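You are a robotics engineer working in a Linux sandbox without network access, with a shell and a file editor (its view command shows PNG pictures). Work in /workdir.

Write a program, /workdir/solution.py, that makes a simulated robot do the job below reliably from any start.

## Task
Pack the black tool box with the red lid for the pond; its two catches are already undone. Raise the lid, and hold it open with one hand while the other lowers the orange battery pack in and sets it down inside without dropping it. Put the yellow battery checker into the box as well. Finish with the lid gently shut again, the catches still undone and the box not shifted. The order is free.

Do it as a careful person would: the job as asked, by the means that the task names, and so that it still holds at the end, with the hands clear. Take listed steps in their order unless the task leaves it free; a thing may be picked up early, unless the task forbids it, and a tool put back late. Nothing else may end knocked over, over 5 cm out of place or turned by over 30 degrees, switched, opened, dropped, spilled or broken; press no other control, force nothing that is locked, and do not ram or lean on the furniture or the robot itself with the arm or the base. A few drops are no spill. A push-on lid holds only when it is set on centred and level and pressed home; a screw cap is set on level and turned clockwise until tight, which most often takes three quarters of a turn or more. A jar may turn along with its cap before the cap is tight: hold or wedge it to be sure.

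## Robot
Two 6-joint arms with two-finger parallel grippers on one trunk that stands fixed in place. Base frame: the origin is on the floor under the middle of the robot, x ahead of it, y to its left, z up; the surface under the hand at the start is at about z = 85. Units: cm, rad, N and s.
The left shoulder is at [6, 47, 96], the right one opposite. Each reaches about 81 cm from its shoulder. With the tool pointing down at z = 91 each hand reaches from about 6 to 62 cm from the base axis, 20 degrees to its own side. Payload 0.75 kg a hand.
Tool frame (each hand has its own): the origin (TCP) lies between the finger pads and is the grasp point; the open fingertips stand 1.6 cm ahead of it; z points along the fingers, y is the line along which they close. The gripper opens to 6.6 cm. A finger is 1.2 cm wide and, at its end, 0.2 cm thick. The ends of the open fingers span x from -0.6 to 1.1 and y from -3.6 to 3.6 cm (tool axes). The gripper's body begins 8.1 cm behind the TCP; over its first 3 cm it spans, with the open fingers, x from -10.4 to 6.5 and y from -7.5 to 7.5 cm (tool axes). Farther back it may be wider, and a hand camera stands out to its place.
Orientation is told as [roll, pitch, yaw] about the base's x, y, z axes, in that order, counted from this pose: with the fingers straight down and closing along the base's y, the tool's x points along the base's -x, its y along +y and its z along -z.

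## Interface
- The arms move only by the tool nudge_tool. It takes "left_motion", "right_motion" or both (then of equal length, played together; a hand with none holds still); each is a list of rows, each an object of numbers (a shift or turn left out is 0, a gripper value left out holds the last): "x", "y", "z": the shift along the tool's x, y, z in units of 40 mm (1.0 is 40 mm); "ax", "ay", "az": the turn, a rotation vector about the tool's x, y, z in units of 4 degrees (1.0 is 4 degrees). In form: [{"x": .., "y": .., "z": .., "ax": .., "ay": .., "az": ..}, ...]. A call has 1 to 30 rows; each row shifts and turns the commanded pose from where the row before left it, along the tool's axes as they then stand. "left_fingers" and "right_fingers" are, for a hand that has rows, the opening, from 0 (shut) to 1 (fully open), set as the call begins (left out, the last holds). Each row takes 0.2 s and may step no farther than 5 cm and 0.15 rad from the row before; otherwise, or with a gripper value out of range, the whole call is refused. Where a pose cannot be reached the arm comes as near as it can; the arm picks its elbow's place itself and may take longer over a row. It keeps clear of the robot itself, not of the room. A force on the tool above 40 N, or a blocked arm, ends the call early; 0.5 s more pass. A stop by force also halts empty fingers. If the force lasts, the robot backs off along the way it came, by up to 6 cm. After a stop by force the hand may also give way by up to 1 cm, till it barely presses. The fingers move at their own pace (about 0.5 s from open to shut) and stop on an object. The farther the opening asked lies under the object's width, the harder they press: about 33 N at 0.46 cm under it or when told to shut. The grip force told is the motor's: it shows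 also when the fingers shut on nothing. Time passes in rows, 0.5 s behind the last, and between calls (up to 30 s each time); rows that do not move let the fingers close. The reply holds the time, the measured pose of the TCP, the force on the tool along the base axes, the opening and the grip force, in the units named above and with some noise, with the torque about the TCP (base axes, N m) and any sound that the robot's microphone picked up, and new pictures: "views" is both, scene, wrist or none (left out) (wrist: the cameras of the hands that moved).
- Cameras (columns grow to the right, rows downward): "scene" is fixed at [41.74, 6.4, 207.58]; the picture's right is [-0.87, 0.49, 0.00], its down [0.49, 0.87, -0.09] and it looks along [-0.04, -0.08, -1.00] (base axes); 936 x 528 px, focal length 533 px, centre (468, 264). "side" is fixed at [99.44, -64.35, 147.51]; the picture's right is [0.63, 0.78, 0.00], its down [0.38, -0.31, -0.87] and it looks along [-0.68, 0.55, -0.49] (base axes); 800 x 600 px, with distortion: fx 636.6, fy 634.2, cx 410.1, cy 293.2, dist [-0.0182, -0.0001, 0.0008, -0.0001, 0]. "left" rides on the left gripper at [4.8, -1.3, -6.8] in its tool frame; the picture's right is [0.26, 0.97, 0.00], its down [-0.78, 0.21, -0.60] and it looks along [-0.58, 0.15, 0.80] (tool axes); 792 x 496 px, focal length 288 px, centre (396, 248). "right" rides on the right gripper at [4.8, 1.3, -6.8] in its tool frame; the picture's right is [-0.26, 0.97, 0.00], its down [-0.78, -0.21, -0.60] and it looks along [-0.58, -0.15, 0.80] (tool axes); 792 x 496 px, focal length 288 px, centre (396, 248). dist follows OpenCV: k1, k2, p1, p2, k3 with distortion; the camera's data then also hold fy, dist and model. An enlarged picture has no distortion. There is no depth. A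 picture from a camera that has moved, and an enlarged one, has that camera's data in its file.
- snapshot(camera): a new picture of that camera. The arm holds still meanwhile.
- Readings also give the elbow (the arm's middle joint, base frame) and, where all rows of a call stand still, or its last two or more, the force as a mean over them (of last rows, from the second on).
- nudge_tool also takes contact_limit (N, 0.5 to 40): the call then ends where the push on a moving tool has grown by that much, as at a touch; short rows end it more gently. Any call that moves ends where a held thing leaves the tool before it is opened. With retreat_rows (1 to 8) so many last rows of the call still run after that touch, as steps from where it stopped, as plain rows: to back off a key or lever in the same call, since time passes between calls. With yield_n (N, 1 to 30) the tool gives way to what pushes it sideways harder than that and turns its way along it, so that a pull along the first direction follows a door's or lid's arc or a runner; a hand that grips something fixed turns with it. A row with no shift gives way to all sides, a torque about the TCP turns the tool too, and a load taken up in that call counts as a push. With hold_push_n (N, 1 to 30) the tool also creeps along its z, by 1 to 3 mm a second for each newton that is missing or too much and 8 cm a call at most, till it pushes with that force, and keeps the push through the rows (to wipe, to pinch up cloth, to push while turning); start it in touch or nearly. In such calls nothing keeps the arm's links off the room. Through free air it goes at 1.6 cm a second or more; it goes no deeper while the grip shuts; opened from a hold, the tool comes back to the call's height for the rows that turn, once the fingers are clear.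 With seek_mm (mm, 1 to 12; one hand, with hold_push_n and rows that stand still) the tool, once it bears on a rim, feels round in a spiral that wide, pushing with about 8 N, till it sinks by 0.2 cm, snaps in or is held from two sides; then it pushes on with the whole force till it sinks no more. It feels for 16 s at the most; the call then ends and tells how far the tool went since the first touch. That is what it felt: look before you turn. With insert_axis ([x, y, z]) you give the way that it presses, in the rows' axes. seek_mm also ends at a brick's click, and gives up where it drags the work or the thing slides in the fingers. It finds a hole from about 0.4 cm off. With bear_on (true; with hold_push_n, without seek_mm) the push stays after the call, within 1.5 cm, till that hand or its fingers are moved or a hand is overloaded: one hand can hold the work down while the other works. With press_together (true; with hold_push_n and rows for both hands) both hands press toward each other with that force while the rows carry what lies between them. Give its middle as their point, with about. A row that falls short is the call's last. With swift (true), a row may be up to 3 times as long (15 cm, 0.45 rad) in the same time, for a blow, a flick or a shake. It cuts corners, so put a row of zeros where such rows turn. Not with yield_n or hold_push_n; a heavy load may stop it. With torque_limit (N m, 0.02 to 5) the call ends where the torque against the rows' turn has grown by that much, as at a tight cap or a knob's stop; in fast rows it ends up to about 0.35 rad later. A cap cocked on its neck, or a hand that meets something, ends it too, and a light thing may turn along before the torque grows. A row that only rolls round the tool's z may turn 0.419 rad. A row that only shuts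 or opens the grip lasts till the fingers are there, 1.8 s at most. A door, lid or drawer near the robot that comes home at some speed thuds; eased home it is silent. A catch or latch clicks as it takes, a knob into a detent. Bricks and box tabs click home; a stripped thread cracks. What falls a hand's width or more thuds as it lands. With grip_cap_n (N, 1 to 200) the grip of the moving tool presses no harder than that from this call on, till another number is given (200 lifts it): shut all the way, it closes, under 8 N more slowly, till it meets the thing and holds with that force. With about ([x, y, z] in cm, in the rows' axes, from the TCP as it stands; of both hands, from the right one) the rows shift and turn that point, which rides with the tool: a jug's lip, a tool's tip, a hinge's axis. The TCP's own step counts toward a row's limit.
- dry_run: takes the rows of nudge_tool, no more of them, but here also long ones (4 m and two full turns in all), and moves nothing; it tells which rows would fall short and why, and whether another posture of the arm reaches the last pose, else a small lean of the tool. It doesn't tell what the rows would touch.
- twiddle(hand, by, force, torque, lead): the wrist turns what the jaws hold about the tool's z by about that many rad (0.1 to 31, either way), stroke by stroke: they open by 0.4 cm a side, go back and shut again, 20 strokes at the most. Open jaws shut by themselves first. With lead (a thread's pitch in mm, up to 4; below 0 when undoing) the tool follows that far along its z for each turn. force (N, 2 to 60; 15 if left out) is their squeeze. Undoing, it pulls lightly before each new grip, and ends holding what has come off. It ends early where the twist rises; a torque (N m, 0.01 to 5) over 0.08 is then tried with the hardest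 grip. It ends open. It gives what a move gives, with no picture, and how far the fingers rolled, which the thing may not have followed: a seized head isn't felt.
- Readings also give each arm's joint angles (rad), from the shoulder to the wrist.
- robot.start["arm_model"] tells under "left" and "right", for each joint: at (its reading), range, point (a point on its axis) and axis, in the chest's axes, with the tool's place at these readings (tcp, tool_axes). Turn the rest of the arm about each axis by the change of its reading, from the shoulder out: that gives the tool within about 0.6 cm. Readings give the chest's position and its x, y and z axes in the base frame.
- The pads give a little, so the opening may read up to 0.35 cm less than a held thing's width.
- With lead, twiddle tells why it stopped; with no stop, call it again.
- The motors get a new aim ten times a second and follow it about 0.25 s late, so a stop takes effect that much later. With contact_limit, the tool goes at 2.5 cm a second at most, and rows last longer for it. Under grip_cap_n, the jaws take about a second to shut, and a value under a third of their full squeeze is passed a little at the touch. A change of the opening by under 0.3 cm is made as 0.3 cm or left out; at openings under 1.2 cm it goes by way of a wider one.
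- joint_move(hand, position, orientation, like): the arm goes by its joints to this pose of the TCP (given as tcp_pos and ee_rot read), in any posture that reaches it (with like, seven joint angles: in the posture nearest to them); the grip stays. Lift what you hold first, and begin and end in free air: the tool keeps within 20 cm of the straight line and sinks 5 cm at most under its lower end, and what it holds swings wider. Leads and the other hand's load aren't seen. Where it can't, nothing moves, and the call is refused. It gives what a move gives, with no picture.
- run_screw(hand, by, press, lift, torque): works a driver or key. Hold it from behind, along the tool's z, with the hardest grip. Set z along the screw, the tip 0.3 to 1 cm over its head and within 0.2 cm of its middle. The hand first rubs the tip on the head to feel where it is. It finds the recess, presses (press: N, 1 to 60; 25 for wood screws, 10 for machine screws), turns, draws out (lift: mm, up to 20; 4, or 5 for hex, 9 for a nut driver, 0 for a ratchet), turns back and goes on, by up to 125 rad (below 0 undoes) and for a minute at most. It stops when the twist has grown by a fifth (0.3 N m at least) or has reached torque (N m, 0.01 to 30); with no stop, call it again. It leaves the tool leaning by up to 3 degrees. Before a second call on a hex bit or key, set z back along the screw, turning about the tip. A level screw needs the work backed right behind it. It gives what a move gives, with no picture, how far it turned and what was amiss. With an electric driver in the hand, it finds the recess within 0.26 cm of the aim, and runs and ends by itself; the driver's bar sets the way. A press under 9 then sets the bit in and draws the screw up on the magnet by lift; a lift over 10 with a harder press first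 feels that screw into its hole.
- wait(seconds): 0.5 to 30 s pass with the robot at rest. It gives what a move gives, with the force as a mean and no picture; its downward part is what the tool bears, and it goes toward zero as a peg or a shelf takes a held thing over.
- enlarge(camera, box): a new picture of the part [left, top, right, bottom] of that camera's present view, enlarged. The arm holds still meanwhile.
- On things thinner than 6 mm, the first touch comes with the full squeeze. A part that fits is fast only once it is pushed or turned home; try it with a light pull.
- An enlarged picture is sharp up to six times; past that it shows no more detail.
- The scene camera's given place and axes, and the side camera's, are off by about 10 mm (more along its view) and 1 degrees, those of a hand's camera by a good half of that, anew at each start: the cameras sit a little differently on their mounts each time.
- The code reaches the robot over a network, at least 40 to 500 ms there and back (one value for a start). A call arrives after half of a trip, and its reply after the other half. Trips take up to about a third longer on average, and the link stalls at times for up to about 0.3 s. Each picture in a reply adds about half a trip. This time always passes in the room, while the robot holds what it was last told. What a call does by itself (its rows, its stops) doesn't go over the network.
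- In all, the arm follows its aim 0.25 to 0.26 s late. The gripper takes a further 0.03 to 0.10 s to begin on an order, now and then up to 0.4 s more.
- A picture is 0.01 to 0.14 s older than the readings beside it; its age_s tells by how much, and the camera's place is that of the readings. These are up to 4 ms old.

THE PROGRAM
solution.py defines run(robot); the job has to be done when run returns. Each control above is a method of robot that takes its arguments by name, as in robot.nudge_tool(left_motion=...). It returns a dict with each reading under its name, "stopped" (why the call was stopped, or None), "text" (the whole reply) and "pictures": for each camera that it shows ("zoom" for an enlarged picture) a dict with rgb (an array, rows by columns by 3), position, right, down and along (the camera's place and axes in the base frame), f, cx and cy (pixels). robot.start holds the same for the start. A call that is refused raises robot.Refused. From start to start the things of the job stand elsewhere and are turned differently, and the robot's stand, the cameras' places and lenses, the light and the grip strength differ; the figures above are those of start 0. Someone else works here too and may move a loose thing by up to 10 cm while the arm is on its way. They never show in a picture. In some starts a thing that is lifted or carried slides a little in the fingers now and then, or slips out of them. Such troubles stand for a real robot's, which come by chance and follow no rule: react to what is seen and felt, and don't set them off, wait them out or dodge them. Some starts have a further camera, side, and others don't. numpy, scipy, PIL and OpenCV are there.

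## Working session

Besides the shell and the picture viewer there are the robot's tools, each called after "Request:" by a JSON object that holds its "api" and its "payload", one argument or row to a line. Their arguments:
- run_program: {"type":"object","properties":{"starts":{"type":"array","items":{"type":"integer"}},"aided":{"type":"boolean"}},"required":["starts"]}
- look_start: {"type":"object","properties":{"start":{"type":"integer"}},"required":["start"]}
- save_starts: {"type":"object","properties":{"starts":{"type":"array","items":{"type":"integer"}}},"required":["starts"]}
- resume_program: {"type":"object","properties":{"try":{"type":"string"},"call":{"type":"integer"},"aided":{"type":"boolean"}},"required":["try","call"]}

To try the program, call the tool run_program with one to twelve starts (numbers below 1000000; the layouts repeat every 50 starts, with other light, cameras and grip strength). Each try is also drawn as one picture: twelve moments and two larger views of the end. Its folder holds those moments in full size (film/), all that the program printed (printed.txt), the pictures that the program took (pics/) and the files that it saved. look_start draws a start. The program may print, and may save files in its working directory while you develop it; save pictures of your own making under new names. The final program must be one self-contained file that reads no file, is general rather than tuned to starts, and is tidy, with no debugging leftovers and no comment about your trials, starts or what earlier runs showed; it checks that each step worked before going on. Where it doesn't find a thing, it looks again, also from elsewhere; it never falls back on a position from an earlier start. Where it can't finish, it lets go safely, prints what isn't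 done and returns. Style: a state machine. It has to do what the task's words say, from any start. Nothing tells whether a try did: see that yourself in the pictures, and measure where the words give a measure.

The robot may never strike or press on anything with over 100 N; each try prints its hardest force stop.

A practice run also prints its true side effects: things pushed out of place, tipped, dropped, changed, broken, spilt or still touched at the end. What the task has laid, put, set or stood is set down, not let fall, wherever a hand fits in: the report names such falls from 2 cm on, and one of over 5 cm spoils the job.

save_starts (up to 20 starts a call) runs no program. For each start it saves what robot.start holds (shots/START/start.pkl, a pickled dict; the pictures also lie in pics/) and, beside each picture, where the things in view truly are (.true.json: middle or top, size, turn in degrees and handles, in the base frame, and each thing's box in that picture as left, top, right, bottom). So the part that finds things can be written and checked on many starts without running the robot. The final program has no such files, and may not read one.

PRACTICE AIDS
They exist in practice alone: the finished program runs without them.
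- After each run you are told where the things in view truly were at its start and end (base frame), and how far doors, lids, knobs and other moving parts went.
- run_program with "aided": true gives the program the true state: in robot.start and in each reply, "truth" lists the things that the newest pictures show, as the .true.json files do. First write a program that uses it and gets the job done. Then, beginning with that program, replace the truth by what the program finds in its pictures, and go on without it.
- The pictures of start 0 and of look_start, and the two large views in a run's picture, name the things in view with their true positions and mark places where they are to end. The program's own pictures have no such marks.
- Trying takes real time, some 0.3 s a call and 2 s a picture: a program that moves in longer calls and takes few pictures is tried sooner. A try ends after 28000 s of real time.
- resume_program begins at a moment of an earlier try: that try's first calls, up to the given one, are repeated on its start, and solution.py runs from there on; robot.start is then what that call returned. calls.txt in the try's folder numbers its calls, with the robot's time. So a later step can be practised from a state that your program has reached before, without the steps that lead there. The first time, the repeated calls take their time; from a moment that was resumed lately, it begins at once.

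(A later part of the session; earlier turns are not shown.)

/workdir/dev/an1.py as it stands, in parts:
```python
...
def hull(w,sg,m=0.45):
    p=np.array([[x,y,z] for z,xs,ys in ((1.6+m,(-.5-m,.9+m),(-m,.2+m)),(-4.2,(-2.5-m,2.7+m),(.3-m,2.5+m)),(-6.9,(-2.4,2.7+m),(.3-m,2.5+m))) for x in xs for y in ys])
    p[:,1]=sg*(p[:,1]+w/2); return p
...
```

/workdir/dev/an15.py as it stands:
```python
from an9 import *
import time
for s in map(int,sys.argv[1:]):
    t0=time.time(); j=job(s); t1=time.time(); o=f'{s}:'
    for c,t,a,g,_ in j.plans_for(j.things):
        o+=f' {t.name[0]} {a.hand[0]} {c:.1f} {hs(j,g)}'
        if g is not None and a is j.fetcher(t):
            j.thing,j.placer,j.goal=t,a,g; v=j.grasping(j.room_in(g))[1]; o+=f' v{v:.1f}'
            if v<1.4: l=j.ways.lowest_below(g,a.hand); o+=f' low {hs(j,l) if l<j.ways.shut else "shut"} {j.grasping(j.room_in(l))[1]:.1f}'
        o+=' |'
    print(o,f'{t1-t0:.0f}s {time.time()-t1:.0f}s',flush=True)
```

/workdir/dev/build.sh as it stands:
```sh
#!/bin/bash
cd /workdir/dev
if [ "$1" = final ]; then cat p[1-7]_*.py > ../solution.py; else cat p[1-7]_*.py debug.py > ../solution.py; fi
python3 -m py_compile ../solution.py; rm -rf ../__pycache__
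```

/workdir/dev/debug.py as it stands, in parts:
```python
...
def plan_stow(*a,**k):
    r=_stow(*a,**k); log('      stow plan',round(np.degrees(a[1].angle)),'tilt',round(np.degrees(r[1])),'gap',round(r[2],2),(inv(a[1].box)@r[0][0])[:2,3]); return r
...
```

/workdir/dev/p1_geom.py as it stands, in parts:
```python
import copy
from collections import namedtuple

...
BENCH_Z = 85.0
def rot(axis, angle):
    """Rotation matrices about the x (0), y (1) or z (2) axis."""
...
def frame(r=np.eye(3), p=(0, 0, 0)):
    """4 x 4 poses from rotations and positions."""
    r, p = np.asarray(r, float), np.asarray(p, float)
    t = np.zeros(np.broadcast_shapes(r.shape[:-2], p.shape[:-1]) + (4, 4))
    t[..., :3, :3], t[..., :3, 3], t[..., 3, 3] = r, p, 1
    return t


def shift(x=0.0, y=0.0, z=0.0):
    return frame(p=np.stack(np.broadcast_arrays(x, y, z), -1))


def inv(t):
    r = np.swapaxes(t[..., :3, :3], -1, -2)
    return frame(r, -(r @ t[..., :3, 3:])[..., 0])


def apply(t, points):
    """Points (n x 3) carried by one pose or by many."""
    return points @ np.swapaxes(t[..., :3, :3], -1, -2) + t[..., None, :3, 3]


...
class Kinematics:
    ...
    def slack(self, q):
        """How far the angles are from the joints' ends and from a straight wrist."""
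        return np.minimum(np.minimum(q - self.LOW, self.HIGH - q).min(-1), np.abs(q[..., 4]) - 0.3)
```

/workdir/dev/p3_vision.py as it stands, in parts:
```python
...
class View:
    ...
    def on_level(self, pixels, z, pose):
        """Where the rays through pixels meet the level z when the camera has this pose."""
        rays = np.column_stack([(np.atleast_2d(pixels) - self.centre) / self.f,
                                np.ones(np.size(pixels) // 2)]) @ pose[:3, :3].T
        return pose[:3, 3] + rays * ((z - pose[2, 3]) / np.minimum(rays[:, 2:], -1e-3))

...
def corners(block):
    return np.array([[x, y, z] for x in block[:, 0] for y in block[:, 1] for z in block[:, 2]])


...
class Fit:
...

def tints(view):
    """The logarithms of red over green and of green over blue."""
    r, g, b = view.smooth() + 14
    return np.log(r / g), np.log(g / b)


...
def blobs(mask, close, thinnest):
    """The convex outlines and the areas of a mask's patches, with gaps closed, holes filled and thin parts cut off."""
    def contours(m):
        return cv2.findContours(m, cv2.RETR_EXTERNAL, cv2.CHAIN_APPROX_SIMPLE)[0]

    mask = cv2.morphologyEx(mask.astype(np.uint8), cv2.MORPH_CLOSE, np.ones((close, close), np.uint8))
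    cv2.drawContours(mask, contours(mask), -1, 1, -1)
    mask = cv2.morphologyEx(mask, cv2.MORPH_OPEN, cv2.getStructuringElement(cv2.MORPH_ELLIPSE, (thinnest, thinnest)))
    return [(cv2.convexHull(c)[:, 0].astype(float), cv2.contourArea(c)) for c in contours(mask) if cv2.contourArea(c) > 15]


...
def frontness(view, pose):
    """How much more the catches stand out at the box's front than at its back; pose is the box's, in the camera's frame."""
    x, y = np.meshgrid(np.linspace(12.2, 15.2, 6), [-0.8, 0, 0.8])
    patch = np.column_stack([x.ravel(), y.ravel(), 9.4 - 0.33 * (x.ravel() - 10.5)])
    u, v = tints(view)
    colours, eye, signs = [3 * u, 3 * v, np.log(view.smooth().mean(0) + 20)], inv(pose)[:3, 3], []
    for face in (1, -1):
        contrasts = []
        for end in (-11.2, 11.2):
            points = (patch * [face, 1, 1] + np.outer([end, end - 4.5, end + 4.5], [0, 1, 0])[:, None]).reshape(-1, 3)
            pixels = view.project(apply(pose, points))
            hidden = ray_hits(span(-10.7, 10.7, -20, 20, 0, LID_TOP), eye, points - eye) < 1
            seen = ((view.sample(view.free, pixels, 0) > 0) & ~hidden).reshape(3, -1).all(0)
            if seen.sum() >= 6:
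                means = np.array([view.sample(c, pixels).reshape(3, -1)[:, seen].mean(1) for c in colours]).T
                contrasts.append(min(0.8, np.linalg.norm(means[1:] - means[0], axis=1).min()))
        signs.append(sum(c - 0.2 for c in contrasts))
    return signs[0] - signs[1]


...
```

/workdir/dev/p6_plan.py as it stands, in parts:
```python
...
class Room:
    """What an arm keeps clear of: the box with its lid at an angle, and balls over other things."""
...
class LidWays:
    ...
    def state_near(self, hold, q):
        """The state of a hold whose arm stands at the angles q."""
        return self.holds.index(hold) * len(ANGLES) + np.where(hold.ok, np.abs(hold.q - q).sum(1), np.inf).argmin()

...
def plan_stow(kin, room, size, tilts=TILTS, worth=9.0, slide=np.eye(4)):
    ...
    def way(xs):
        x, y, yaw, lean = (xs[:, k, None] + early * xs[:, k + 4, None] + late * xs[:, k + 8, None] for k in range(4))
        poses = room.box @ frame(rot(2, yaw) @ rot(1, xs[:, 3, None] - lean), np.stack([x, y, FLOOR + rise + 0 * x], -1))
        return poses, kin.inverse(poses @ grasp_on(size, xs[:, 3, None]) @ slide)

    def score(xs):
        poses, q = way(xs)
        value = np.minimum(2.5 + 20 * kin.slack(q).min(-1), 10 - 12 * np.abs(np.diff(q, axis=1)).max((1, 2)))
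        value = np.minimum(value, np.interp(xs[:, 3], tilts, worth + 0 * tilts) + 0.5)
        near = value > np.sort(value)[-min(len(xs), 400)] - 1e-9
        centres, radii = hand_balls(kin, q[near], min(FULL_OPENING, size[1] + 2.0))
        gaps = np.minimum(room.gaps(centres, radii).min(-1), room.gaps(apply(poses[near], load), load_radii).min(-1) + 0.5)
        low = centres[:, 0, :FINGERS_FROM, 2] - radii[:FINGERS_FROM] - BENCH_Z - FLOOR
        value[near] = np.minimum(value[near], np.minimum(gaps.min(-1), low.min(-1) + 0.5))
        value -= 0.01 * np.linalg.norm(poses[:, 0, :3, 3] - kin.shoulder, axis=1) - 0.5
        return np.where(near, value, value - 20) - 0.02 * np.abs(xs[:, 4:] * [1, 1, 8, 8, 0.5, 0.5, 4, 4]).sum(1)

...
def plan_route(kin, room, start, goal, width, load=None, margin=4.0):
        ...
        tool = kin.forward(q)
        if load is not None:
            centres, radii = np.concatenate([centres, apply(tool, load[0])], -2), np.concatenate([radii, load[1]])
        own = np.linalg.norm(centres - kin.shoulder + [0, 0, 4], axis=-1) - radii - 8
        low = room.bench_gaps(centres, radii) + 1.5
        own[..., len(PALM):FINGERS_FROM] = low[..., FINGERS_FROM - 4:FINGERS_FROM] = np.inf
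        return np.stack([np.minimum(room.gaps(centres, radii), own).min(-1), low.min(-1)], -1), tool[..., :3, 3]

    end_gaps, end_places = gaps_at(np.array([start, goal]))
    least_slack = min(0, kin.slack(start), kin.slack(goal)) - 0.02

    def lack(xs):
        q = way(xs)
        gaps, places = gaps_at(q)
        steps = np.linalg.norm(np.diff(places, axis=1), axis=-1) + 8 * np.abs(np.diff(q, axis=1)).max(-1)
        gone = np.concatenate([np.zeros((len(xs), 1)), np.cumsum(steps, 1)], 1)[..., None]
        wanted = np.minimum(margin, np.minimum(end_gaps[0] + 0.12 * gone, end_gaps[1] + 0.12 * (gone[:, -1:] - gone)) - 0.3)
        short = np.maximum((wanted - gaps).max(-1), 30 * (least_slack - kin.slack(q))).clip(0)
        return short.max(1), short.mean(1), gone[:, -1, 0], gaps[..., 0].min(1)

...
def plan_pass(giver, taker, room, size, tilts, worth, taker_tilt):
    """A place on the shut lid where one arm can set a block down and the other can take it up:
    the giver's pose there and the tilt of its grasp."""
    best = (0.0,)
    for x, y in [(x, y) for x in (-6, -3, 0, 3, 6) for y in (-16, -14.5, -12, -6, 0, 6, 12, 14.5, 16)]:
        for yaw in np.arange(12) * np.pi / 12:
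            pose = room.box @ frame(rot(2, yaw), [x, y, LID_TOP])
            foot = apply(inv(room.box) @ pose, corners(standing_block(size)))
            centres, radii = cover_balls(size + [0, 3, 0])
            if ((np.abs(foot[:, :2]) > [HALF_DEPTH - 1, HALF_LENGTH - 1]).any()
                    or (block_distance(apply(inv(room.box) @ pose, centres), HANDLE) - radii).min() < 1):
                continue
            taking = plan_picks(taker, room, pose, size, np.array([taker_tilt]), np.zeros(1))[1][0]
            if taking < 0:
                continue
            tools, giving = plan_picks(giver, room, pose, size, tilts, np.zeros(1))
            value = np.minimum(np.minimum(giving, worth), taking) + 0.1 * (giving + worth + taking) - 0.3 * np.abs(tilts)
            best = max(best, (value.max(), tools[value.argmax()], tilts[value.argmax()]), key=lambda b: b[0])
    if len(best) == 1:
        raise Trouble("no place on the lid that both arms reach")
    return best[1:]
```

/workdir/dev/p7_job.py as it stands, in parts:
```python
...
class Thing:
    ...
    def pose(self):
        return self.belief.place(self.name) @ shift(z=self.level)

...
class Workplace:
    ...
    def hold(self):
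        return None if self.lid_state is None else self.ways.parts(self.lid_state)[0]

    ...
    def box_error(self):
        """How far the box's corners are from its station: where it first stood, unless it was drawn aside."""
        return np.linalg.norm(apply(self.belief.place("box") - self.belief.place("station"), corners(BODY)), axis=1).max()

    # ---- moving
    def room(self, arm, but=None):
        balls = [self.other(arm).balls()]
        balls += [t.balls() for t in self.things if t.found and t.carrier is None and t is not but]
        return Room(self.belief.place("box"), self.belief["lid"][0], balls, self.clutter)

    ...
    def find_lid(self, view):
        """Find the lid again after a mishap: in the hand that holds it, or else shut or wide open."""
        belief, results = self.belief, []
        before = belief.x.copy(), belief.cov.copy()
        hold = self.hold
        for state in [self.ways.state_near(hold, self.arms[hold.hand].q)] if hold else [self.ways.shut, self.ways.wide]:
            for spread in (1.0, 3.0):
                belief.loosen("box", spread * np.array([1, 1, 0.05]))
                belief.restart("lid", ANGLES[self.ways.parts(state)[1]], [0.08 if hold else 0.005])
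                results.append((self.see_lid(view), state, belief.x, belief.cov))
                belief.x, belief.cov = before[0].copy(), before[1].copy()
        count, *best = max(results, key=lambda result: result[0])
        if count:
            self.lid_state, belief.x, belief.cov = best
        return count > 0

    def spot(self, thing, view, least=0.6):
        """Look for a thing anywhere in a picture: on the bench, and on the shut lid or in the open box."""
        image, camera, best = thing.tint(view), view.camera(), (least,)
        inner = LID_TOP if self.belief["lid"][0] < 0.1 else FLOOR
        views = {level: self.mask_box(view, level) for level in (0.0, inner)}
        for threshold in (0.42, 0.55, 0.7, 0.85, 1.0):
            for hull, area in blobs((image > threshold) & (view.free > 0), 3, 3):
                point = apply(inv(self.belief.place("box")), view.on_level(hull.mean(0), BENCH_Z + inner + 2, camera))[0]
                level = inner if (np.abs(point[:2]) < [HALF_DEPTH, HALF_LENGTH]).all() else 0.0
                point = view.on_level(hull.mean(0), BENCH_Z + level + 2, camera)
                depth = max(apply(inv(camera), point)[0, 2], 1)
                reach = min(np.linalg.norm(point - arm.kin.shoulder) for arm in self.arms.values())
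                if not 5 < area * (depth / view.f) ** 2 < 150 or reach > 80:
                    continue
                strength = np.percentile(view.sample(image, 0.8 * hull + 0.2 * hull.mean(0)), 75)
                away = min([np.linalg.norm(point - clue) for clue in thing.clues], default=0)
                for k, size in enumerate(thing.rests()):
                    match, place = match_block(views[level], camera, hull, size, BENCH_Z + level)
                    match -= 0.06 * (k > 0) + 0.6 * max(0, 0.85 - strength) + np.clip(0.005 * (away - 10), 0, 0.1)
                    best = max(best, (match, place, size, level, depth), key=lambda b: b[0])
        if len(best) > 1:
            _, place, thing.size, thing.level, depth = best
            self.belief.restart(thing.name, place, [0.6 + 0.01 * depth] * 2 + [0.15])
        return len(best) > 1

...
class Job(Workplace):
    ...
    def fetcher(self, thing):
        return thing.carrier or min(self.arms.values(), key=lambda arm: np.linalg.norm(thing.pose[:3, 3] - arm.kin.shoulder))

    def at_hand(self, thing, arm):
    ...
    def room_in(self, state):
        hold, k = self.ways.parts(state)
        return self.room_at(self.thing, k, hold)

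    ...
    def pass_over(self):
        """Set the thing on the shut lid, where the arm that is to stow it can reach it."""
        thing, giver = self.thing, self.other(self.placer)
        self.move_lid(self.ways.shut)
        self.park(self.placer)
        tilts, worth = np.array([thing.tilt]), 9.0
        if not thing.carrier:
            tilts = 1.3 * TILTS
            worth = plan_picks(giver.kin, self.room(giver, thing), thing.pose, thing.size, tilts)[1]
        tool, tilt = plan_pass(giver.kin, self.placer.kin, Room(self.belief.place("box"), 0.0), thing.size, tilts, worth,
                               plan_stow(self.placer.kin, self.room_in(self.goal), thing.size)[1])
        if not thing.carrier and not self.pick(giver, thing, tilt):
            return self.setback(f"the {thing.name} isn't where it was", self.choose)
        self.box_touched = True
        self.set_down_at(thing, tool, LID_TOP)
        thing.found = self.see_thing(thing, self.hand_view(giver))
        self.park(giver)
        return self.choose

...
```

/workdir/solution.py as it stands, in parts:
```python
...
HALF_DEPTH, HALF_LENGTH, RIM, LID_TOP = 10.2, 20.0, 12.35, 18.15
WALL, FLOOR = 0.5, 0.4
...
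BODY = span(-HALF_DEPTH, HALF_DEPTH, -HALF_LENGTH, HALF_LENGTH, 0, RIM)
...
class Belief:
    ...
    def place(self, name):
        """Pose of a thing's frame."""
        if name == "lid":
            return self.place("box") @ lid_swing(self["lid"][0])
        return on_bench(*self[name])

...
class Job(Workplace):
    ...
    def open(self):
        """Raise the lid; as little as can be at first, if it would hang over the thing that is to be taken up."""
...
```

```bash
cd /workdir/dev && ./build.sh final && python3 - <<'E'
import ast,re,collections
src=open('../solution.py').read()
t=ast.parse(src)
names=collections.Counter(re.findall(r'[A-Za-z_]\w*',src))
for n in ast.walk(t):
    if isinstance(n,(ast.FunctionDef,ast.ClassDef)) and names[n.name]<2: print('unused def',n.name)
    if isinstance(n,ast.Name) and isinstance(n.ctx,ast.Store) and names[n.id]<2: print('unused var',n.id,n.lineno)
    if isinstance(n,ast.Attribute) and isinstance(n.ctx,ast.Store) and names[n.attr]<2: print('unused attr',n.attr,n.lineno)
# locals unused
for f in ast.walk(t):
    if isinstance(f,ast.FunctionDef):
        st={n.id for n in ast.walk(f) if isinstance(n,ast.Name) and isinstance(n.ctx,ast.Store)}|{a.arg for a in f.args.args}
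        ld={n.id for n in ast.walk(f) if isinstance(n,ast.Name) and isinstance(n.ctx,ast.Load)}
        u=st-ld-{'_','self'}
        if u: print(f.name,u)
L=src.split('\n')
print(len(L), [ (i+1,len(l)) for i,l in enumerate(L) if len(l)>120])
print([m.start() for m in re.finditer(r'\n\n\n\n',src)])
print('truth' in src, 'open(' in src)
E
grep -n "open(" ../solution.py; cat summ.py | head -60; cat debug.py | head -120
```

```text
unused def __getitem__
unused var end_places 1044
plan_route {'end_places'}
1864 [(430, 123), (485, 124), (1006, 121), (1015, 123), (1052, 124), (1133, 121), (1213, 122), (1271, 121), (1338, 121), (1636, 125), (1742, 121)]
[18888]
False True
1758:    def open(self):
import sys,glob,re,os
for d in sorted(glob.glob('/workdir/runs/%s*'%sys.argv[1]),key=lambda d:int(d.split('start')[1])):
    if not os.path.exists(d+'/log.txt'): print(d,open(d+'/printed.txt').read()); continue
    L=open(d+'/log.txt').read().split('\n'); out=[]; ms=0; me=0
    for l in L:
        m=re.search(r'\[lid (\S+) shift \[\s*(\S+)\s+(\S+)\s*\] (\S+)\]',l)
        if m: lid,x,y,a=map(float,m.groups()); ms=max(ms,(x*x+y*y)**.5)
        b=re.search(r'bel lid (\S+)',l)
        if b and m: me=max(me,abs(float(b.group(1))-lid))
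        w=l.split()
        if len(w)<2: continue
        if w[1]=='pinch' and 'RAISES' not in l: out.append(w[2])
        if w[1]=='leave': out.append('%s↓%.1f@%.0f(t%s)'%(w[4][0],float(w[3]),lid,re.search(r'tilt (\S+)',l).group(1) if 'tilt' in l else '?'))
        if w[1]=='setback': out.append('!'+w[0]+' '+l.split('setback ')[1].split(' ->')[0])
        if w[0] in('HEARD','STOP'): out.append(' '.join(w[:2])+('' if 'thud' in l else ' '+l.strip()[8:70]))
        if 'RESYNC' in l or 'out of reach' in l: out.append(' '.join(w[:2])+(' RESYNC' if 'RESYNC' in l else ' '+l[-32:]))
        if w[1]=='draw_box': out.append('DRAW'+w[2])
        if w[0]=='MOVED': out.append('MV'+w[1])
        if 'Traceback' in l or 'Error' in l: out.append('CRASH '+l)
    print(d.split('/')[-1],'|',', '.join(out),'| maxshift %.1f liderr %.1f end'%(ms,me),lid,x,y,a,'badfits',sum('fit' in l and 'False' in l for l in L),L[-2],'|',open(d+'/printed.txt').read().strip().split('\n')[-1][:60])
# ---- development wrapper
import pickle, time, traceback, re
SEEN=set()
np.set_printoptions(suppress=True,precision=2,linewidth=190)
LOG=open('log.txt','w'); DATA=[]; VIEWS=[]
def log(*a): print(*a,file=LOG,flush=True)
class Spy:
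    def __init__(s,robot):
        s.r=robot; s.start=robot.start; s.Refused=robot.Refused; s.T={}; s.n=0; s.pics=0; s.note(robot.start); s.first=dict(s.T)
    def note(s,r):
        for t in r.get('truth',[]):
            o=s.T.get(t['name'])
            if o and t['name'] in NAMES.values() and t['foot_top_z'][0]<85.2 and o['foot_top_z'][0]<85.2 and np.linalg.norm(np.subtract(o['centre'],t['centre']))>.35: log('   MOVED',s.n,t['name'],o['centre'],o['yaw'],'->',t['centre'],t['yaw'])
            s.T[t['name']]=t
        s.pics+=len(r.get('pictures') or {})
        if r.get('stopped'): log('   STOP',s.n,r['stopped'])
        for l in r.get('text','').split('\n'):
            if 'heard' in l: log('   HEARD',s.n,l)
            elif not re.match(r"(time_s|left_|right_|chest|left joints allow|right joints allow|$)",l) and l[:25] not in SEEN or 'out of reach' in l:
                SEEN.add(l[:25]); log('   TEXT',s.n,l[:200])
    def __getattr__(s,k):
        def f(**kw):
            r=getattr(s.r,k)(**kw); s.n+=1; s.note(r); return r
        return f
    def tr(s):
        if 'tool box lid' not in s.T: return ''
        b=s.box(s.T); b0=s.box(s.first)
        return f"[lid {s.T['tool box lid']['now']} shift {b[:2]-b0[:2]} {np.degrees(wrap(b[2]-b0[2])):.1f}]"
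    @staticmethod
    def box(T):
        L=T['tool box lid']; p=np.array(L['pivot']); ax=L['axis']; a=np.arctan2(ax[1],ax[0])+np.pi/2
        return np.array([p[0]+10.55*np.cos(a),p[1]+10.55*np.sin(a),a])
NAMES={'pack':'radio battery pack','checker':'battery checker'}
def traced(cls,name,info=lambda *a,**k:''):
    f=getattr(cls,name)
    def g(self,*a,**k):
        try: r=f(self,*a,**k)
        except Exception as e:
            log(f'#{SPY.n} {name} RAISES',e); raise
        t=info(self,r,*a,**k)
        if t is not None: log(f'#{SPY.n} {name}',t,SPY.tr())
        return r
    g.__name__=name
    setattr(cls,name,g)
def bel(j):
    b=j.belief; d=b['box']-b['station']
    return f"bel lid {np.degrees(b['lid'][0]):.1f} shift {d[:2]} {np.degrees(d[2]):.1f}"
def hs(h): return f"{h.hand[0]}{'+-'[h.bend<0]}{h.part}"
def th(t): 
    x=SPY.T.get(NAMES[t.name]); return f"{t.name} bel {t.belief[t.name][:2]} {np.degrees(t.belief[t.name][2]):.0f} "+(f"true {x['centre']} {x['yaw']} tilt {x['tilt']} foot {x['foot_top_z'][0]}" if x else '')
_obs=Belief.observe
def observe(self,view,image,edges,pose_of,*a,**k):
    g=pose_of(); f=_obs(self,view,image,edges,pose_of,*a,**k)
    log(f'      fit {SPY.n}',f.good,f.count,round(f.share,2),np.degrees(f.x[:3]).round(1),f.x[3:].round(1))
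    FITS.append((SPY.n,view.rgb.astype(np.uint8),view.free.copy(),view.f,view.centre,g,f.pose,view.project(apply(f.pose,edges(inv(f.pose)[:3,3])[0])),f.good,edges is lid_edges))
    return f
FITS=[]; KEEP=True
Belief.observe=observe
_follow=Arm.follow
def follow(self,path,*a,**k):
    q0=self.readings.copy(); cmd=np.asarray(path)-self.error()+self.lead
    try: _follow(self,path,*a,**k)
    finally: DATA.append((SPY.n,self.hand,q0,cmd,self.readings.copy(),None,self.load is not None))
Arm.follow=follow
traced(Job,'survey',lambda j,r:f"box {j.belief['box']} "+(f"true {Spy.box(SPY.T)}" if SPY.T else '')+' off '+' '.join(str(np.degrees(a.error()).round(1)) for a in j.arms.values()))
traced(Job,'choose',lambda j,r:f"{r.__name__} "+(f"{j.thing.name} {j.placer.hand} {hs(j.ways.parts(j.goal)[0])} {j.ways.parts(j.goal)[1]*5}" if r.__name__ in ('open','fetch','pass_over') else ''))
traced(Workplace,'pinch',lambda j,r,h:f"{hs(h)} w {j.arms[h.hand].width} err {untwist(inv(j.belief.place('lid')@h.grip)@j.arms[h.hand].pose)[3:]}")
traced(Workplace,'unpinch',lambda j,r,h:hs(h)+' '+bel(j))
traced(Workplace,'turn_lid',lambda j,r,h,a:f"{hs(h)} {np.degrees(a):.0f} w {j.arms[h.hand].width} {bel(j)}")
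traced(Workplace,'ease_home',lambda j,r,h:f"{hs(h)} w {j.arms[h.hand].width} {bel(j)}")
traced(Workplace,'pick',lambda j,r,a,t,tilt:f"{r} {a.hand} tilt {np.degrees(tilt):.0f} w {a.width} {th(t)}")
traced(Thing,'leave',lambda t,r:f"z {ZL[-1]:.2f} {th(t)}")
traced(Workplace,'see_thing',lambda j,r,t,v:f"{r} h{t.size[2]} L{t.level} {th(t)}")
traced(Workplace,'see_load',lambda j,r,t:f"{j.belief[t.name][:2]} {np.degrees(j.belief[t.name][2]):.0f} true tilt {SPY.T.get(NAMES[t.name],{}).get('tilt')}")
traced(Job,'setback',lambda j,r,w,s:f"{w} -> {r.__name__}")
traced(Job,'recover',lambda j,r:f"{r.__name__} state {j.lid_state} {bel(j)}")
traced(Workplace,'draw_box',lambda j,r,by:f"{by} {bel(j)}")
traced(Job,'shut',lambda j,r:bel(j))
_cc=Arm.check_command
def cc(a):
    g=gap(a.kin.forward(a.aim),a.measured); log('   PARK',SPY.n,a.hand,np.round(g,3).tolist(),'RESYNC' if g[0]>.9 or g[1]>.022 else ''); _cc(a)
Arm.check_command=cc
ZL=[]
_leave=Thing.leave
def leave(t):
    ZL.append((t.carrier.pose@inv(t.grasp))[2,3]); _leave(t)
Thing.leave=leave
_stow=plan_stow
def plan_stow(*a,**k):
    r=_stow(*a,**k); log('      stow plan',round(np.degrees(a[1].angle)),'tilt',round(np.degrees(r[1])),'gap',round(r[2],2),(inv(a[1].box)@r[0][0])[:2,3]); return r
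def run(robot):
    global SPY
    SPY=Spy(robot); t0=time.time()
    try: Job(SPY).run()
    except Exception: log(traceback.format_exc()[-900:]); print('FAILED')
    log('calls',SPY.n,'pics',SPY.pics,'real',round(time.time()-t0),'cpu',round(time.process_time()))
    pickle.dump(DATA,open('data.pkl','wb'))
    if KEEP: pickle.dump(FITS,open('fits.pkl','wb'))
    for k,(n,rgb,free,f,c,g,p,uv,good,_) in enumerate(FITS):
        im=rgb[:,:,::-1].copy(); im[free==0,0]=140
        for u in uv:
            if abs(u).max()<5000: cv2.circle(im,(int(u[0]*16),int(u[1]*16)),20,(0,255,0) if good else (255,0,255),-1,cv2.LINE_AA,4)
        cv2.putText(im,str(n),(4,24),0,.8,(0,255,255),2); cv2.imwrite(f'fit_{n:03d}_{k:02d}.jpg',im)
```

```bash
cd /workdir/dev && mkdir -p bak && cp p*.py bak/ && python3 - <<'E'
import re
def sub(f,a,b,n=1):
    s=open(f).read(); assert s.count(a)>=1,(f,a); 
    if n==1: assert s.count(a)==1,(f,a,s.count(a))
    open(f,'w').write(s.replace(a,b))
sub('p1_geom.py','import copy\n','''"""Packs the battery pack and the battery checker into the tool box and shuts its lid gently.

Models of the lid and of the things are fitted to the pictures, and a Kalman filter joins these fits
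into the things' places and the errors of the arms and cameras. One hand holds the lid while the other
stows a thing. The state machine is the class Job at the end.
"""
import copy
''')
sub('p3_vision.py','''+ 10)



def tints''','''+ 10)


def tints''')
sub('p3_vision.py','''    return [(cv2.convexHull(c)[:, 0].astype(float), cv2.contourArea(c)) for c in contours(mask) if cv2.contourArea(c) > 15]
''','''    patches = [(cv2.convexHull(c)[:, 0].astype(float), cv2.contourArea(c)) for c in contours(mask)]
    return [(hull, area) for hull, area in patches if area > 15]
''')
sub('p3_vision.py','''    """How much more the catches stand out at the box's front than at its back; pose is the box's, in the camera's frame."""''',
'''    """How much more the catches stand out at the front than at the back of a box with this pose (camera frame)."""''')
sub('p6_plan.py','''        poses = room.box @ frame(rot(2, yaw) @ rot(1, xs[:, 3, None] - lean), np.stack([x, y, FLOOR + rise + 0 * x], -1))
''','''        poses = room.box @ shift(x, y, FLOOR + rise) @ frame(rot(2, yaw) @ rot(1, xs[:, 3, None] - lean))
''')
sub('p6_plan.py','''        gaps = np.minimum(room.gaps(centres, radii).min(-1), room.gaps(apply(poses[near], load), load_radii).min(-1) + 0.5)
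''','''        load_gaps = room.gaps(apply(poses[near], load), load_radii).min(-1) + 0.5
        gaps = np.minimum(room.gaps(centres, radii).min(-1), load_gaps)
''')
sub('p6_plan.py','end_gaps, end_places = gaps_at','end_gaps, _ = gaps_at')
sub('p6_plan.py','''        wanted = np.minimum(margin, np.minimum(end_gaps[0] + 0.12 * gone, end_gaps[1] + 0.12 * (gone[:, -1:] - gone)) - 0.3)
        short = np.maximum((wanted - gaps).max(-1), 30 * (least_slack - kin.slack(q))).clip(0)
''','''        wanted = np.minimum(end_gaps[0] + 0.12 * gone, end_gaps[1] + 0.12 * (gone[:, -1:] - gone)) - 0.3
        short = np.maximum((wanted.clip(max=margin) - gaps).max(-1), 30 * (least_slack - kin.slack(q))).clip(0)
''')
sub('p6_plan.py','''            value = np.minimum(np.minimum(giving, worth), taking) + 0.1 * (giving + worth + taking) - 0.3 * np.abs(tilts)
''','''            value = np.minimum(giving, worth).clip(max=taking) + 0.1 * (giving + worth + taking) - 0.3 * np.abs(tilts)
''')
sub('p7_job.py','''        return np.linalg.norm(apply(self.belief.place("box") - self.belief.place("station"), corners(BODY)), axis=1).max()
''','''        errors = apply(self.belief.place("box") - self.belief.place("station"), corners(BODY))
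        return np.linalg.norm(errors, axis=1).max()
''')
sub('p7_job.py','''        for state in [self.ways.state_near(hold, self.arms[hold.hand].q)] if hold else [self.ways.shut, self.ways.wide]:
''','''        states = [self.ways.state_near(hold, self.arms[hold.hand].q)] if hold else [self.ways.shut, self.ways.wide]
        for state in states:
''')
sub('p7_job.py','''                point = apply(inv(self.belief.place("box")), view.on_level(hull.mean(0), BENCH_Z + inner + 2, camera))[0]
''','''                point = apply(to_box, view.on_level(hull.mean(0), BENCH_Z + inner + 2, camera))[0]
''')
sub('p7_job.py','''        inner = LID_TOP if self.belief["lid"][0] < 0.1 else FLOOR
''','''        inner, to_box = LID_TOP if self.belief["lid"][0] < 0.1 else FLOOR, inv(self.belief.place("box"))
''')
sub('p7_job.py','''        return thing.carrier or min(self.arms.values(), key=lambda arm: np.linalg.norm(thing.pose[:3, 3] - arm.kin.shoulder))
''','''        place = thing.pose[:3, 3]
        return thing.carrier or min(self.arms.values(), key=lambda arm: np.linalg.norm(place - arm.kin.shoulder))
''')
sub('p7_job.py','''        tool, tilt = plan_pass(giver.kin, self.placer.kin, Room(self.belief.place("box"), 0.0), thing.size, tilts, worth,
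                               plan_stow(self.placer.kin, self.room_in(self.goal), thing.size)[1])
''','''        room = Room(self.belief.place("box"), 0.0)
        stow_tilt = plan_stow(self.placer.kin, self.room_in(self.goal), thing.size)[1]
        tool, tilt = plan_pass(giver.kin, self.placer.kin, room, thing.size, tilts, worth, stow_tilt)
''')
sub('p7_job.py','def open(self)','def raise_lid(self)')
s=open('p7_job.py').read(); s=re.sub(r'self\.open\b','self.raise_lid',s); open('p7_job.py','w').write(s)
sub('debug.py',"('open',","('raise_lid',")
E
./build.sh final; awk 'length>120{print FILENAME":"NR": "$0}' ../solution.py; grep -n "raise_lid\|self.open" ../solution.py; grep -n "open" faults.py an15.py | head; python3 -c "
import numpy as np,importlib.util as u
s=u.spec_from_file_location('s','/workdir/solution.py');m=u.module_from_spec(s);s.loader.exec_module(m)
x=np.random.rand(3,7);y=np.random.rand(3,7);r=np.arange(7.);R=m.rot(2,x)@m.rot(1,y)
print(np.abs(m.shift(x,y,.4+r)@m.frame(R)-m.frame(R,np.stack([x,y,.4+r+0*x],-1))).max())
"; rm -rf ../__pycache__
```

```text
../solution.py:1279:         """Pictures by the free hands: from where they are, of the clues, then of one part of the bench after another."""
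888:        self.thickness, self.opening, self.grip = thickness, opening, grip
1720:        return self.fetch if self.thing.level > RIM and not self.thing.carrier else self.raise_lid
1769:    def raise_lid(self):
1786:        return self.stow if self.lid_state == self.goal else self.raise_lid
0.0
```

```bash
cd /workdir/dev && python3 - <<'E'
f='p7_job.py';s=open(f).read()
a='"""Pictures by the free hands: from where they are, of the clues, then of one part of the bench after another."""'
assert a in s
open(f,'w').write(s.replace(a,'"""Pictures by the free hands: from where they are, of the clues, then of each part of the bench."""'))
E
./build.sh final; awk 'length>120' ../solution.py; ls /workdir/runs | tail -5; ls /workdir/runs/022_start15 | grep -v fit_; sed -n '1,6p;112,116p' /workdir/runs/022_start15/calls.txt | cut -c1-220
```

```text
022_start23
022_start26
022_start29
022_start31
022_start32
calls.txt
data.pkl
film
film.png
fits.pkl
log.txt
pics
printed.txt
solution.py
1 0.2 s snapshot
2 0.7 s enlarge
3 7.9 s nudge_tool
4 8.0 s snapshot
5 16.1 s nudge_tool
6 22.1 s nudge_tool
112 225.5 s nudge_tool
113 229.5 s nudge_tool
114 231.9 s nudge_tool
115 234.3 s nudge_tool
116 236.7 s nudge_tool
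```

Request:
{"api": "run_program", "payload": {
  "starts": [100,151,202,253,304,355,408,459,510,566,617,668]
}}

```text
start 100: the program ran to its end; ended at 357 s after 196 calls; force stops 0; side effects: none; picture: runs/023_start100/film.png
truly, at the start (base frame, cm): tool box lid middle [43.5, -10.4, 101.7], turned to -0.0 degrees (shut 0.0, open 105.0); radio battery pack middle [50.0, -43.3, 87.5], turned 104.0 degrees; tool box middle [43.7, -10.4, 91.1], turned 93.0 degrees; battery checker middle [47.4, 34.3, 86.5], turned 81.0 degrees; vice jaw middle [28.0, -72.0, 92.0], slid to 0.0 (shut 0.0, open 8.0); vice screw bar middle [20.5, -72.0, 89.6], turned to 0.0 degrees (shut 0.0, open 200.0); hull end cap middle [58.5, 50.0, 85.8], turned -90.0 degrees; deck hatch plate middle [60.0, -46.0, 85.3], turned -90.0 degrees; left tool box catch middle [56.5, -21.0, 93.7], turned to 100.0 degrees (shut 0.0, open 100.0); brass nut middle [60.2, -59.6, 86.6], turned 2.0 degrees; steel parts dish middle [60.0, -63.0, 87.1], turned -90.0 degrees
truly, at the end (base frame, cm): tool box lid middle [43.6, -10.6, 101.7], turned to -0.0 degrees (shut 0.0, open 105.0); radio battery pack middle [41.4, -16.4, 87.9], turned 117.0 degrees; tool box middle [43.8, -10.6, 91.1], turned 93.0 degrees; battery checker middle [41.2, -4.3, 86.9], turned -114.0 degrees; vice jaw middle [28.0, -72.0, 92.0], slid to 0.0 (shut 0.0, open 8.0); vice screw bar middle [20.5, -72.0, 89.6], turned to 0.0 degrees (shut 0.0, open 200.0); hull end cap middle [58.5, 50.0, 85.8], turned -90.0 degrees; deck hatch plate middle [60.0, -46.0, 85.3], turned -90.0 degrees; left tool box catch middle [56.7, -21.1, 93.7], turned to 100.0 degrees (shut 0.0, open 100.0); brass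 nut middle [60.2, -59.6, 86.6], turned 2.0 degrees
truly, parts that move: tool box lid turns from 0 (shut) to 105 (open) degrees: -0 at the start, -0 to 102.3 on the way, -0 at the end; vice jaw slides from 0 (shut) to 80 (open) mm: 0 at the start, 0 to 0 on the way, 0 at the end; vice screw bar turns from 0 (shut) to 200 (open) degrees: 0 at the start, 0 to 0 on the way, 0 at the end; left tool box catch turns from 0 (shut) to 100 (open) degrees: 100 at the start, 100 to 100 on the way, 100 at the end; right tool box catch turns from 0 (shut) to 100 (open) degrees: 100 at the start, 100 to 100 on the way, 100 at the end; tray power lead turns from 0 (shut) to -25 (open) degrees: 0 at the start, 0 to 0 on the way, 0 at the end; rudder servo wheel turns from 0 (shut) to 45 (open) degrees: 0 at the start, 0 to 0 on the way, 0 at the end; plane servo wheel turns from 0 (shut) to 45 (open) degrees: -0 at the start, -0 to -0 on the way, -0 at the end
The box is packed and shut.

start 151: the program ran to its end; ended at 389 s after 205 calls; force stops 0; side effects: none; picture: runs/023_start151/film.png
truly, at the start (base frame, cm): tool box lid middle [40.8, 0.0, 101.7], turned to -0.0 degrees (shut 0.0, open 105.0); radio battery pack middle [38.9, -32.2, 87.5], turned 130.0 degrees; tool box middle [40.6, 0.0, 91.1], turned -90.0 degrees; battery checker middle [44.1, 40.5, 86.5], turned 24.0 degrees; vice jaw middle [23.0, -67.0, 92.0], slid to 0.0 (shut 0.0, open 8.0); vice screw bar middle [15.5, -67.0, 89.6], turned to 0.0 degrees (shut 0.0, open 200.0); hull end cap middle [53.5, 55.0, 85.8], turned -90.0 degrees; brass nut middle [55.2, -54.6, 86.6], turned 2.0 degrees; deck hatch plate middle [55.0, -41.0, 85.3], turned -90.0 degrees; rudder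 push rod middle [64.6, 43.4, 95.9], slid to -0.0 (shut 0.0, open 0.7); steel parts dish middle [55.0, -58.0, 87.1], turned -90.0 degrees; brass nut middle [57.2, -55.0, 86.6], turned -90.0 degrees; rudder servo wheel middle [60.8, 29.3, 95.4], turned to 0.0 degrees (shut 0.0, open 45.0); tray power lead middle [56.2, 25.5, 92.1], turned to 0.0 degrees (shut 0.0, open -25.0); brass nut middle [58.4, -56.8, 86.6], turned -67.0 degrees; port drive shaft middle [65.2, 49.6, 92.8], turned to -0.0 degrees (shut 0.0, open 360.0)
truly, at the end (base frame, cm): tool box lid middle [40.8, 0.1, 101.7], turned to -0.0 degrees (shut 0.0, open 105.0); radio battery pack middle [44.9, -12.1, 87.9], turned -34.0 degrees; tool box middle [40.6, 0.1, 91.1], turned -90.0 degrees; battery checker middle [43.6, 7.9, 86.9], turned 45.0 degrees; vice jaw middle [23.0, -67.0, 92.0], slid to 0.0 (shut 0.0, open 8.0); vice screw bar middle [15.5, -67.0, 89.6], turned to 0.0 degrees (shut 0.0, open 200.0); hull end cap middle [53.5, 55.0, 85.8], turned -90.0 degrees; brass nut middle [55.2, -54.6, 86.6], turned 2.0 degrees; rudder push rod middle [64.6, 43.4, 95.9], slid to -0.0 (shut 0.0, open 0.7); deck hatch plate middle [55.0, -41.0, 85.3], turned -90.0 degrees; steel parts dish middle [55.0, -58.0, 87.1], turned -90.0 degrees; brass nut middle [57.2, -55.0, 86.6], turned -90.0 degrees; rudder servo wheel middle [60.8, 29.3, 95.4], turned to 0.0 degrees (shut 0.0, open 45.0); tray power lead middle [56.2, 25.5, 92.1], turned to 0.0 degrees (shut 0.0, open -25.0); left tool box catch middle [28.3, 11.4, 93.7], turned to 100.0 degrees (shut 0.0, open 100.0); brass nut middle [58.4, -56.8, 86.6], turned -67.0 degrees
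truly, parts that move: tool box lid turns from 0 (shut) to 105 (open) degrees: -0 at the start, -0 to 91.6 on the way, -0 at the end; vice jaw slides from 0 (shut) to 80 (open) mm: 0 at the start, 0 to 0 on the way, 0 at the end; vice screw bar turns from 0 (shut) to 200 (open) degrees: 0 at the start, 0 to 0 on the way, 0 at the end; rudder push rod slides from 0 (shut) to 7 (open) mm: -0 at the start, -0 to -0 on the way, -0 at the end; rudder servo wheel turns from 0 (shut) to 45 (open) degrees: 0 at the start, 0 to 0 on the way, 0 at the end; tray power lead turns from 0 (shut) to -25 (open) degrees: 0 at the start, 0 to 0 on the way, 0 at the end; port drive shaft turns from 0 (shut) to 360 (open) degrees: -0 at the start, -0 to -0 on the way, -0 at the end; left tool box catch turns from 0 (shut) to 100 (open) degrees: 100 at the start, 100 to 100 on the way, 100 at the end
Setback: the pack isn't where it was
The box is packed and shut.

start 202: the program ran to its end; ended at 390 s after 211 calls; force stops 0; side effects: none; picture: runs/023_start202/film.png
truly, at the start (base frame, cm): tool box lid middle [43.0, -7.8, 101.7], turned to -0.0 degrees (shut 0.0, open 105.0); radio battery pack middle [42.4, -43.0, 87.5], turned 57.0 degrees; tool box middle [42.8, -7.8, 91.1], turned -91.0 degrees; battery checker middle [39.5, 34.1, 86.5], turned -117.0 degrees; vice jaw middle [23.0, -72.0, 92.0], slid to 0.0 (shut 0.0, open 8.0); right tool box catch middle [30.3, -18.8, 93.7], turned to 100.0 degrees (shut 0.0, open 100.0); hull end cap middle [53.5, 50.0, 85.8], turned -90.0 degrees; vice screw bar middle [15.5, -72.0, 89.6], turned to 0.0 degrees (shut 0.0, open 200.0); deck hatch plate middle [55.0, -46.0, 85.3], turned -90.0 degrees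; brass nut middle [55.2, -59.6, 86.6], turned 2.0 degrees; rudder push rod middle [64.6, 38.4, 95.9], slid to -0.0 (shut 0.0, open 0.7); steel parts dish middle [55.0, -63.0, 87.1], turned -90.0 degrees; brass nut middle [57.2, -60.0, 86.6], turned -90.0 degrees; port drive shaft middle [65.2, 44.6, 92.8], turned to -0.0 degrees (shut 0.0, open 360.0); brass nut middle [58.4, -61.8, 86.6], turned -67.0 degrees; rudder servo wheel middle [60.8, 24.3, 95.4], turned to 0.0 degrees (shut 0.0, open 45.0)
truly, at the end (base frame, cm): tool box lid middle [42.8, -7.7, 101.7], turned to -0.0 degrees (shut 0.0, open 105.0); radio battery pack middle [46.6, -17.8, 87.9], turned -30.0 degrees; tool box middle [42.6, -7.7, 91.1], turned -89.0 degrees; battery checker middle [44.0, 0.8, 86.9], turned 131.0 degrees; vice jaw middle [23.0, -72.0, 92.0], slid to 0.0 (shut 0.0, open 8.0); right tool box catch middle [30.5, -19.1, 93.7], turned to 100.0 degrees (shut 0.0, open 100.0); hull end cap middle [53.5, 50.0, 85.8], turned -90.0 degrees; vice screw bar middle [15.5, -72.0, 89.6], turned to 0.0 degrees (shut 0.0, open 200.0); deck hatch plate middle [55.0, -46.0, 85.3], turned -90.0 degrees; brass nut middle [55.2, -59.6, 86.6], turned 2.0 degrees; rudder push rod middle [64.6, 38.4, 95.9], slid to -0.0 (shut 0.0, open 0.7); steel parts dish middle [55.0, -63.0, 87.1], turned -90.0 degrees; brass nut middle [57.2, -60.0, 86.6], turned -90.0 degrees; port drive shaft middle [65.2, 44.6, 92.8], turned to -0.0 degrees (shut 0.0, open 360.0); brass nut middle [58.4, -61.8, 86.6], turned -67.0 degrees; rudder servo wheel middle [60.8, 24.3, 95.4], turned to 0.0 degrees (shut 0.0, open 45.0)
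truly, parts that move: tool box lid turns from 0 (shut) to 105 (open) degrees: -0 at the start, -0 to 80.1 on the way, -0 at the end; vice jaw slides from 0 (shut) to 80 (open) mm: 0 at the start, 0 to 0 on the way, 0 at the end; right tool box catch turns from 0 (shut) to 100 (open) degrees: 100 at the start, 100 to 100 on the way, 100 at the end; vice screw bar turns from 0 (shut) to 200 (open) degrees: 0 at the start, 0 to 0 on the way, 0 at the end; rudder push rod slides from 0 (shut) to 7 (open) mm: -0 at the start, -0 to -0 on the way, -0 at the end; port drive shaft turns from 0 (shut) to 360 (open) degrees: -0 at the start, -0 to -0 on the way, -0 at the end; rudder servo wheel turns from 0 (shut) to 45 (open) degrees: 0 at the start, 0 to 0 on the way, 0 at the end; left tool box catch turns from 0 (shut) to 100 (open) degrees: 100 at the start, 100 to 100 on the way, 100 at the end
The box is packed and shut.

start 253: the program ran to its end; ended at 607 s after 264 calls; force stops 0; side effects: none; picture: runs/023_start253/film.png
truly, at the start (base frame, cm): tool box lid middle [39.3, -1.6, 101.7], turned to -0.0 degrees (shut 0.0, open 105.0); radio battery pack middle [45.1, -35.7, 87.5], turned -10.0 degrees; tool box middle [39.5, -1.6, 91.1], turned 85.0 degrees; battery checker middle [42.9, 29.5, 86.5], turned -114.0 degrees; vice jaw middle [23.0, -67.0, 92.0], slid to 0.0 (shut 0.0, open 8.0); vice screw bar middle [15.5, -67.0, 89.6], turned to 0.0 degrees (shut 0.0, open 200.0); hull end cap middle [53.5, 55.0, 85.8], turned -90.0 degrees; brass nut middle [55.2, -54.6, 86.6], turned 2.0 degrees; deck hatch plate middle [55.0, -41.0, 85.3], turned -90.0 degrees; rudder push rod middle [64.6, 43.4, 95.9], slid to -0.0 (shut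 0.0, open 0.7); steel parts dish middle [55.0, -58.0, 87.1], turned -90.0 degrees; brass nut middle [57.2, -55.0, 86.6], turned -90.0 degrees; rudder servo wheel middle [60.8, 29.3, 95.4], turned to 0.0 degrees (shut 0.0, open 45.0); tray power lead middle [56.2, 25.5, 92.1], turned to 0.0 degrees (shut 0.0, open -25.0); brass nut middle [58.4, -56.8, 86.6], turned -67.0 degrees; brass nut middle [58.0, -59.1, 86.6], turned -21.0 degrees
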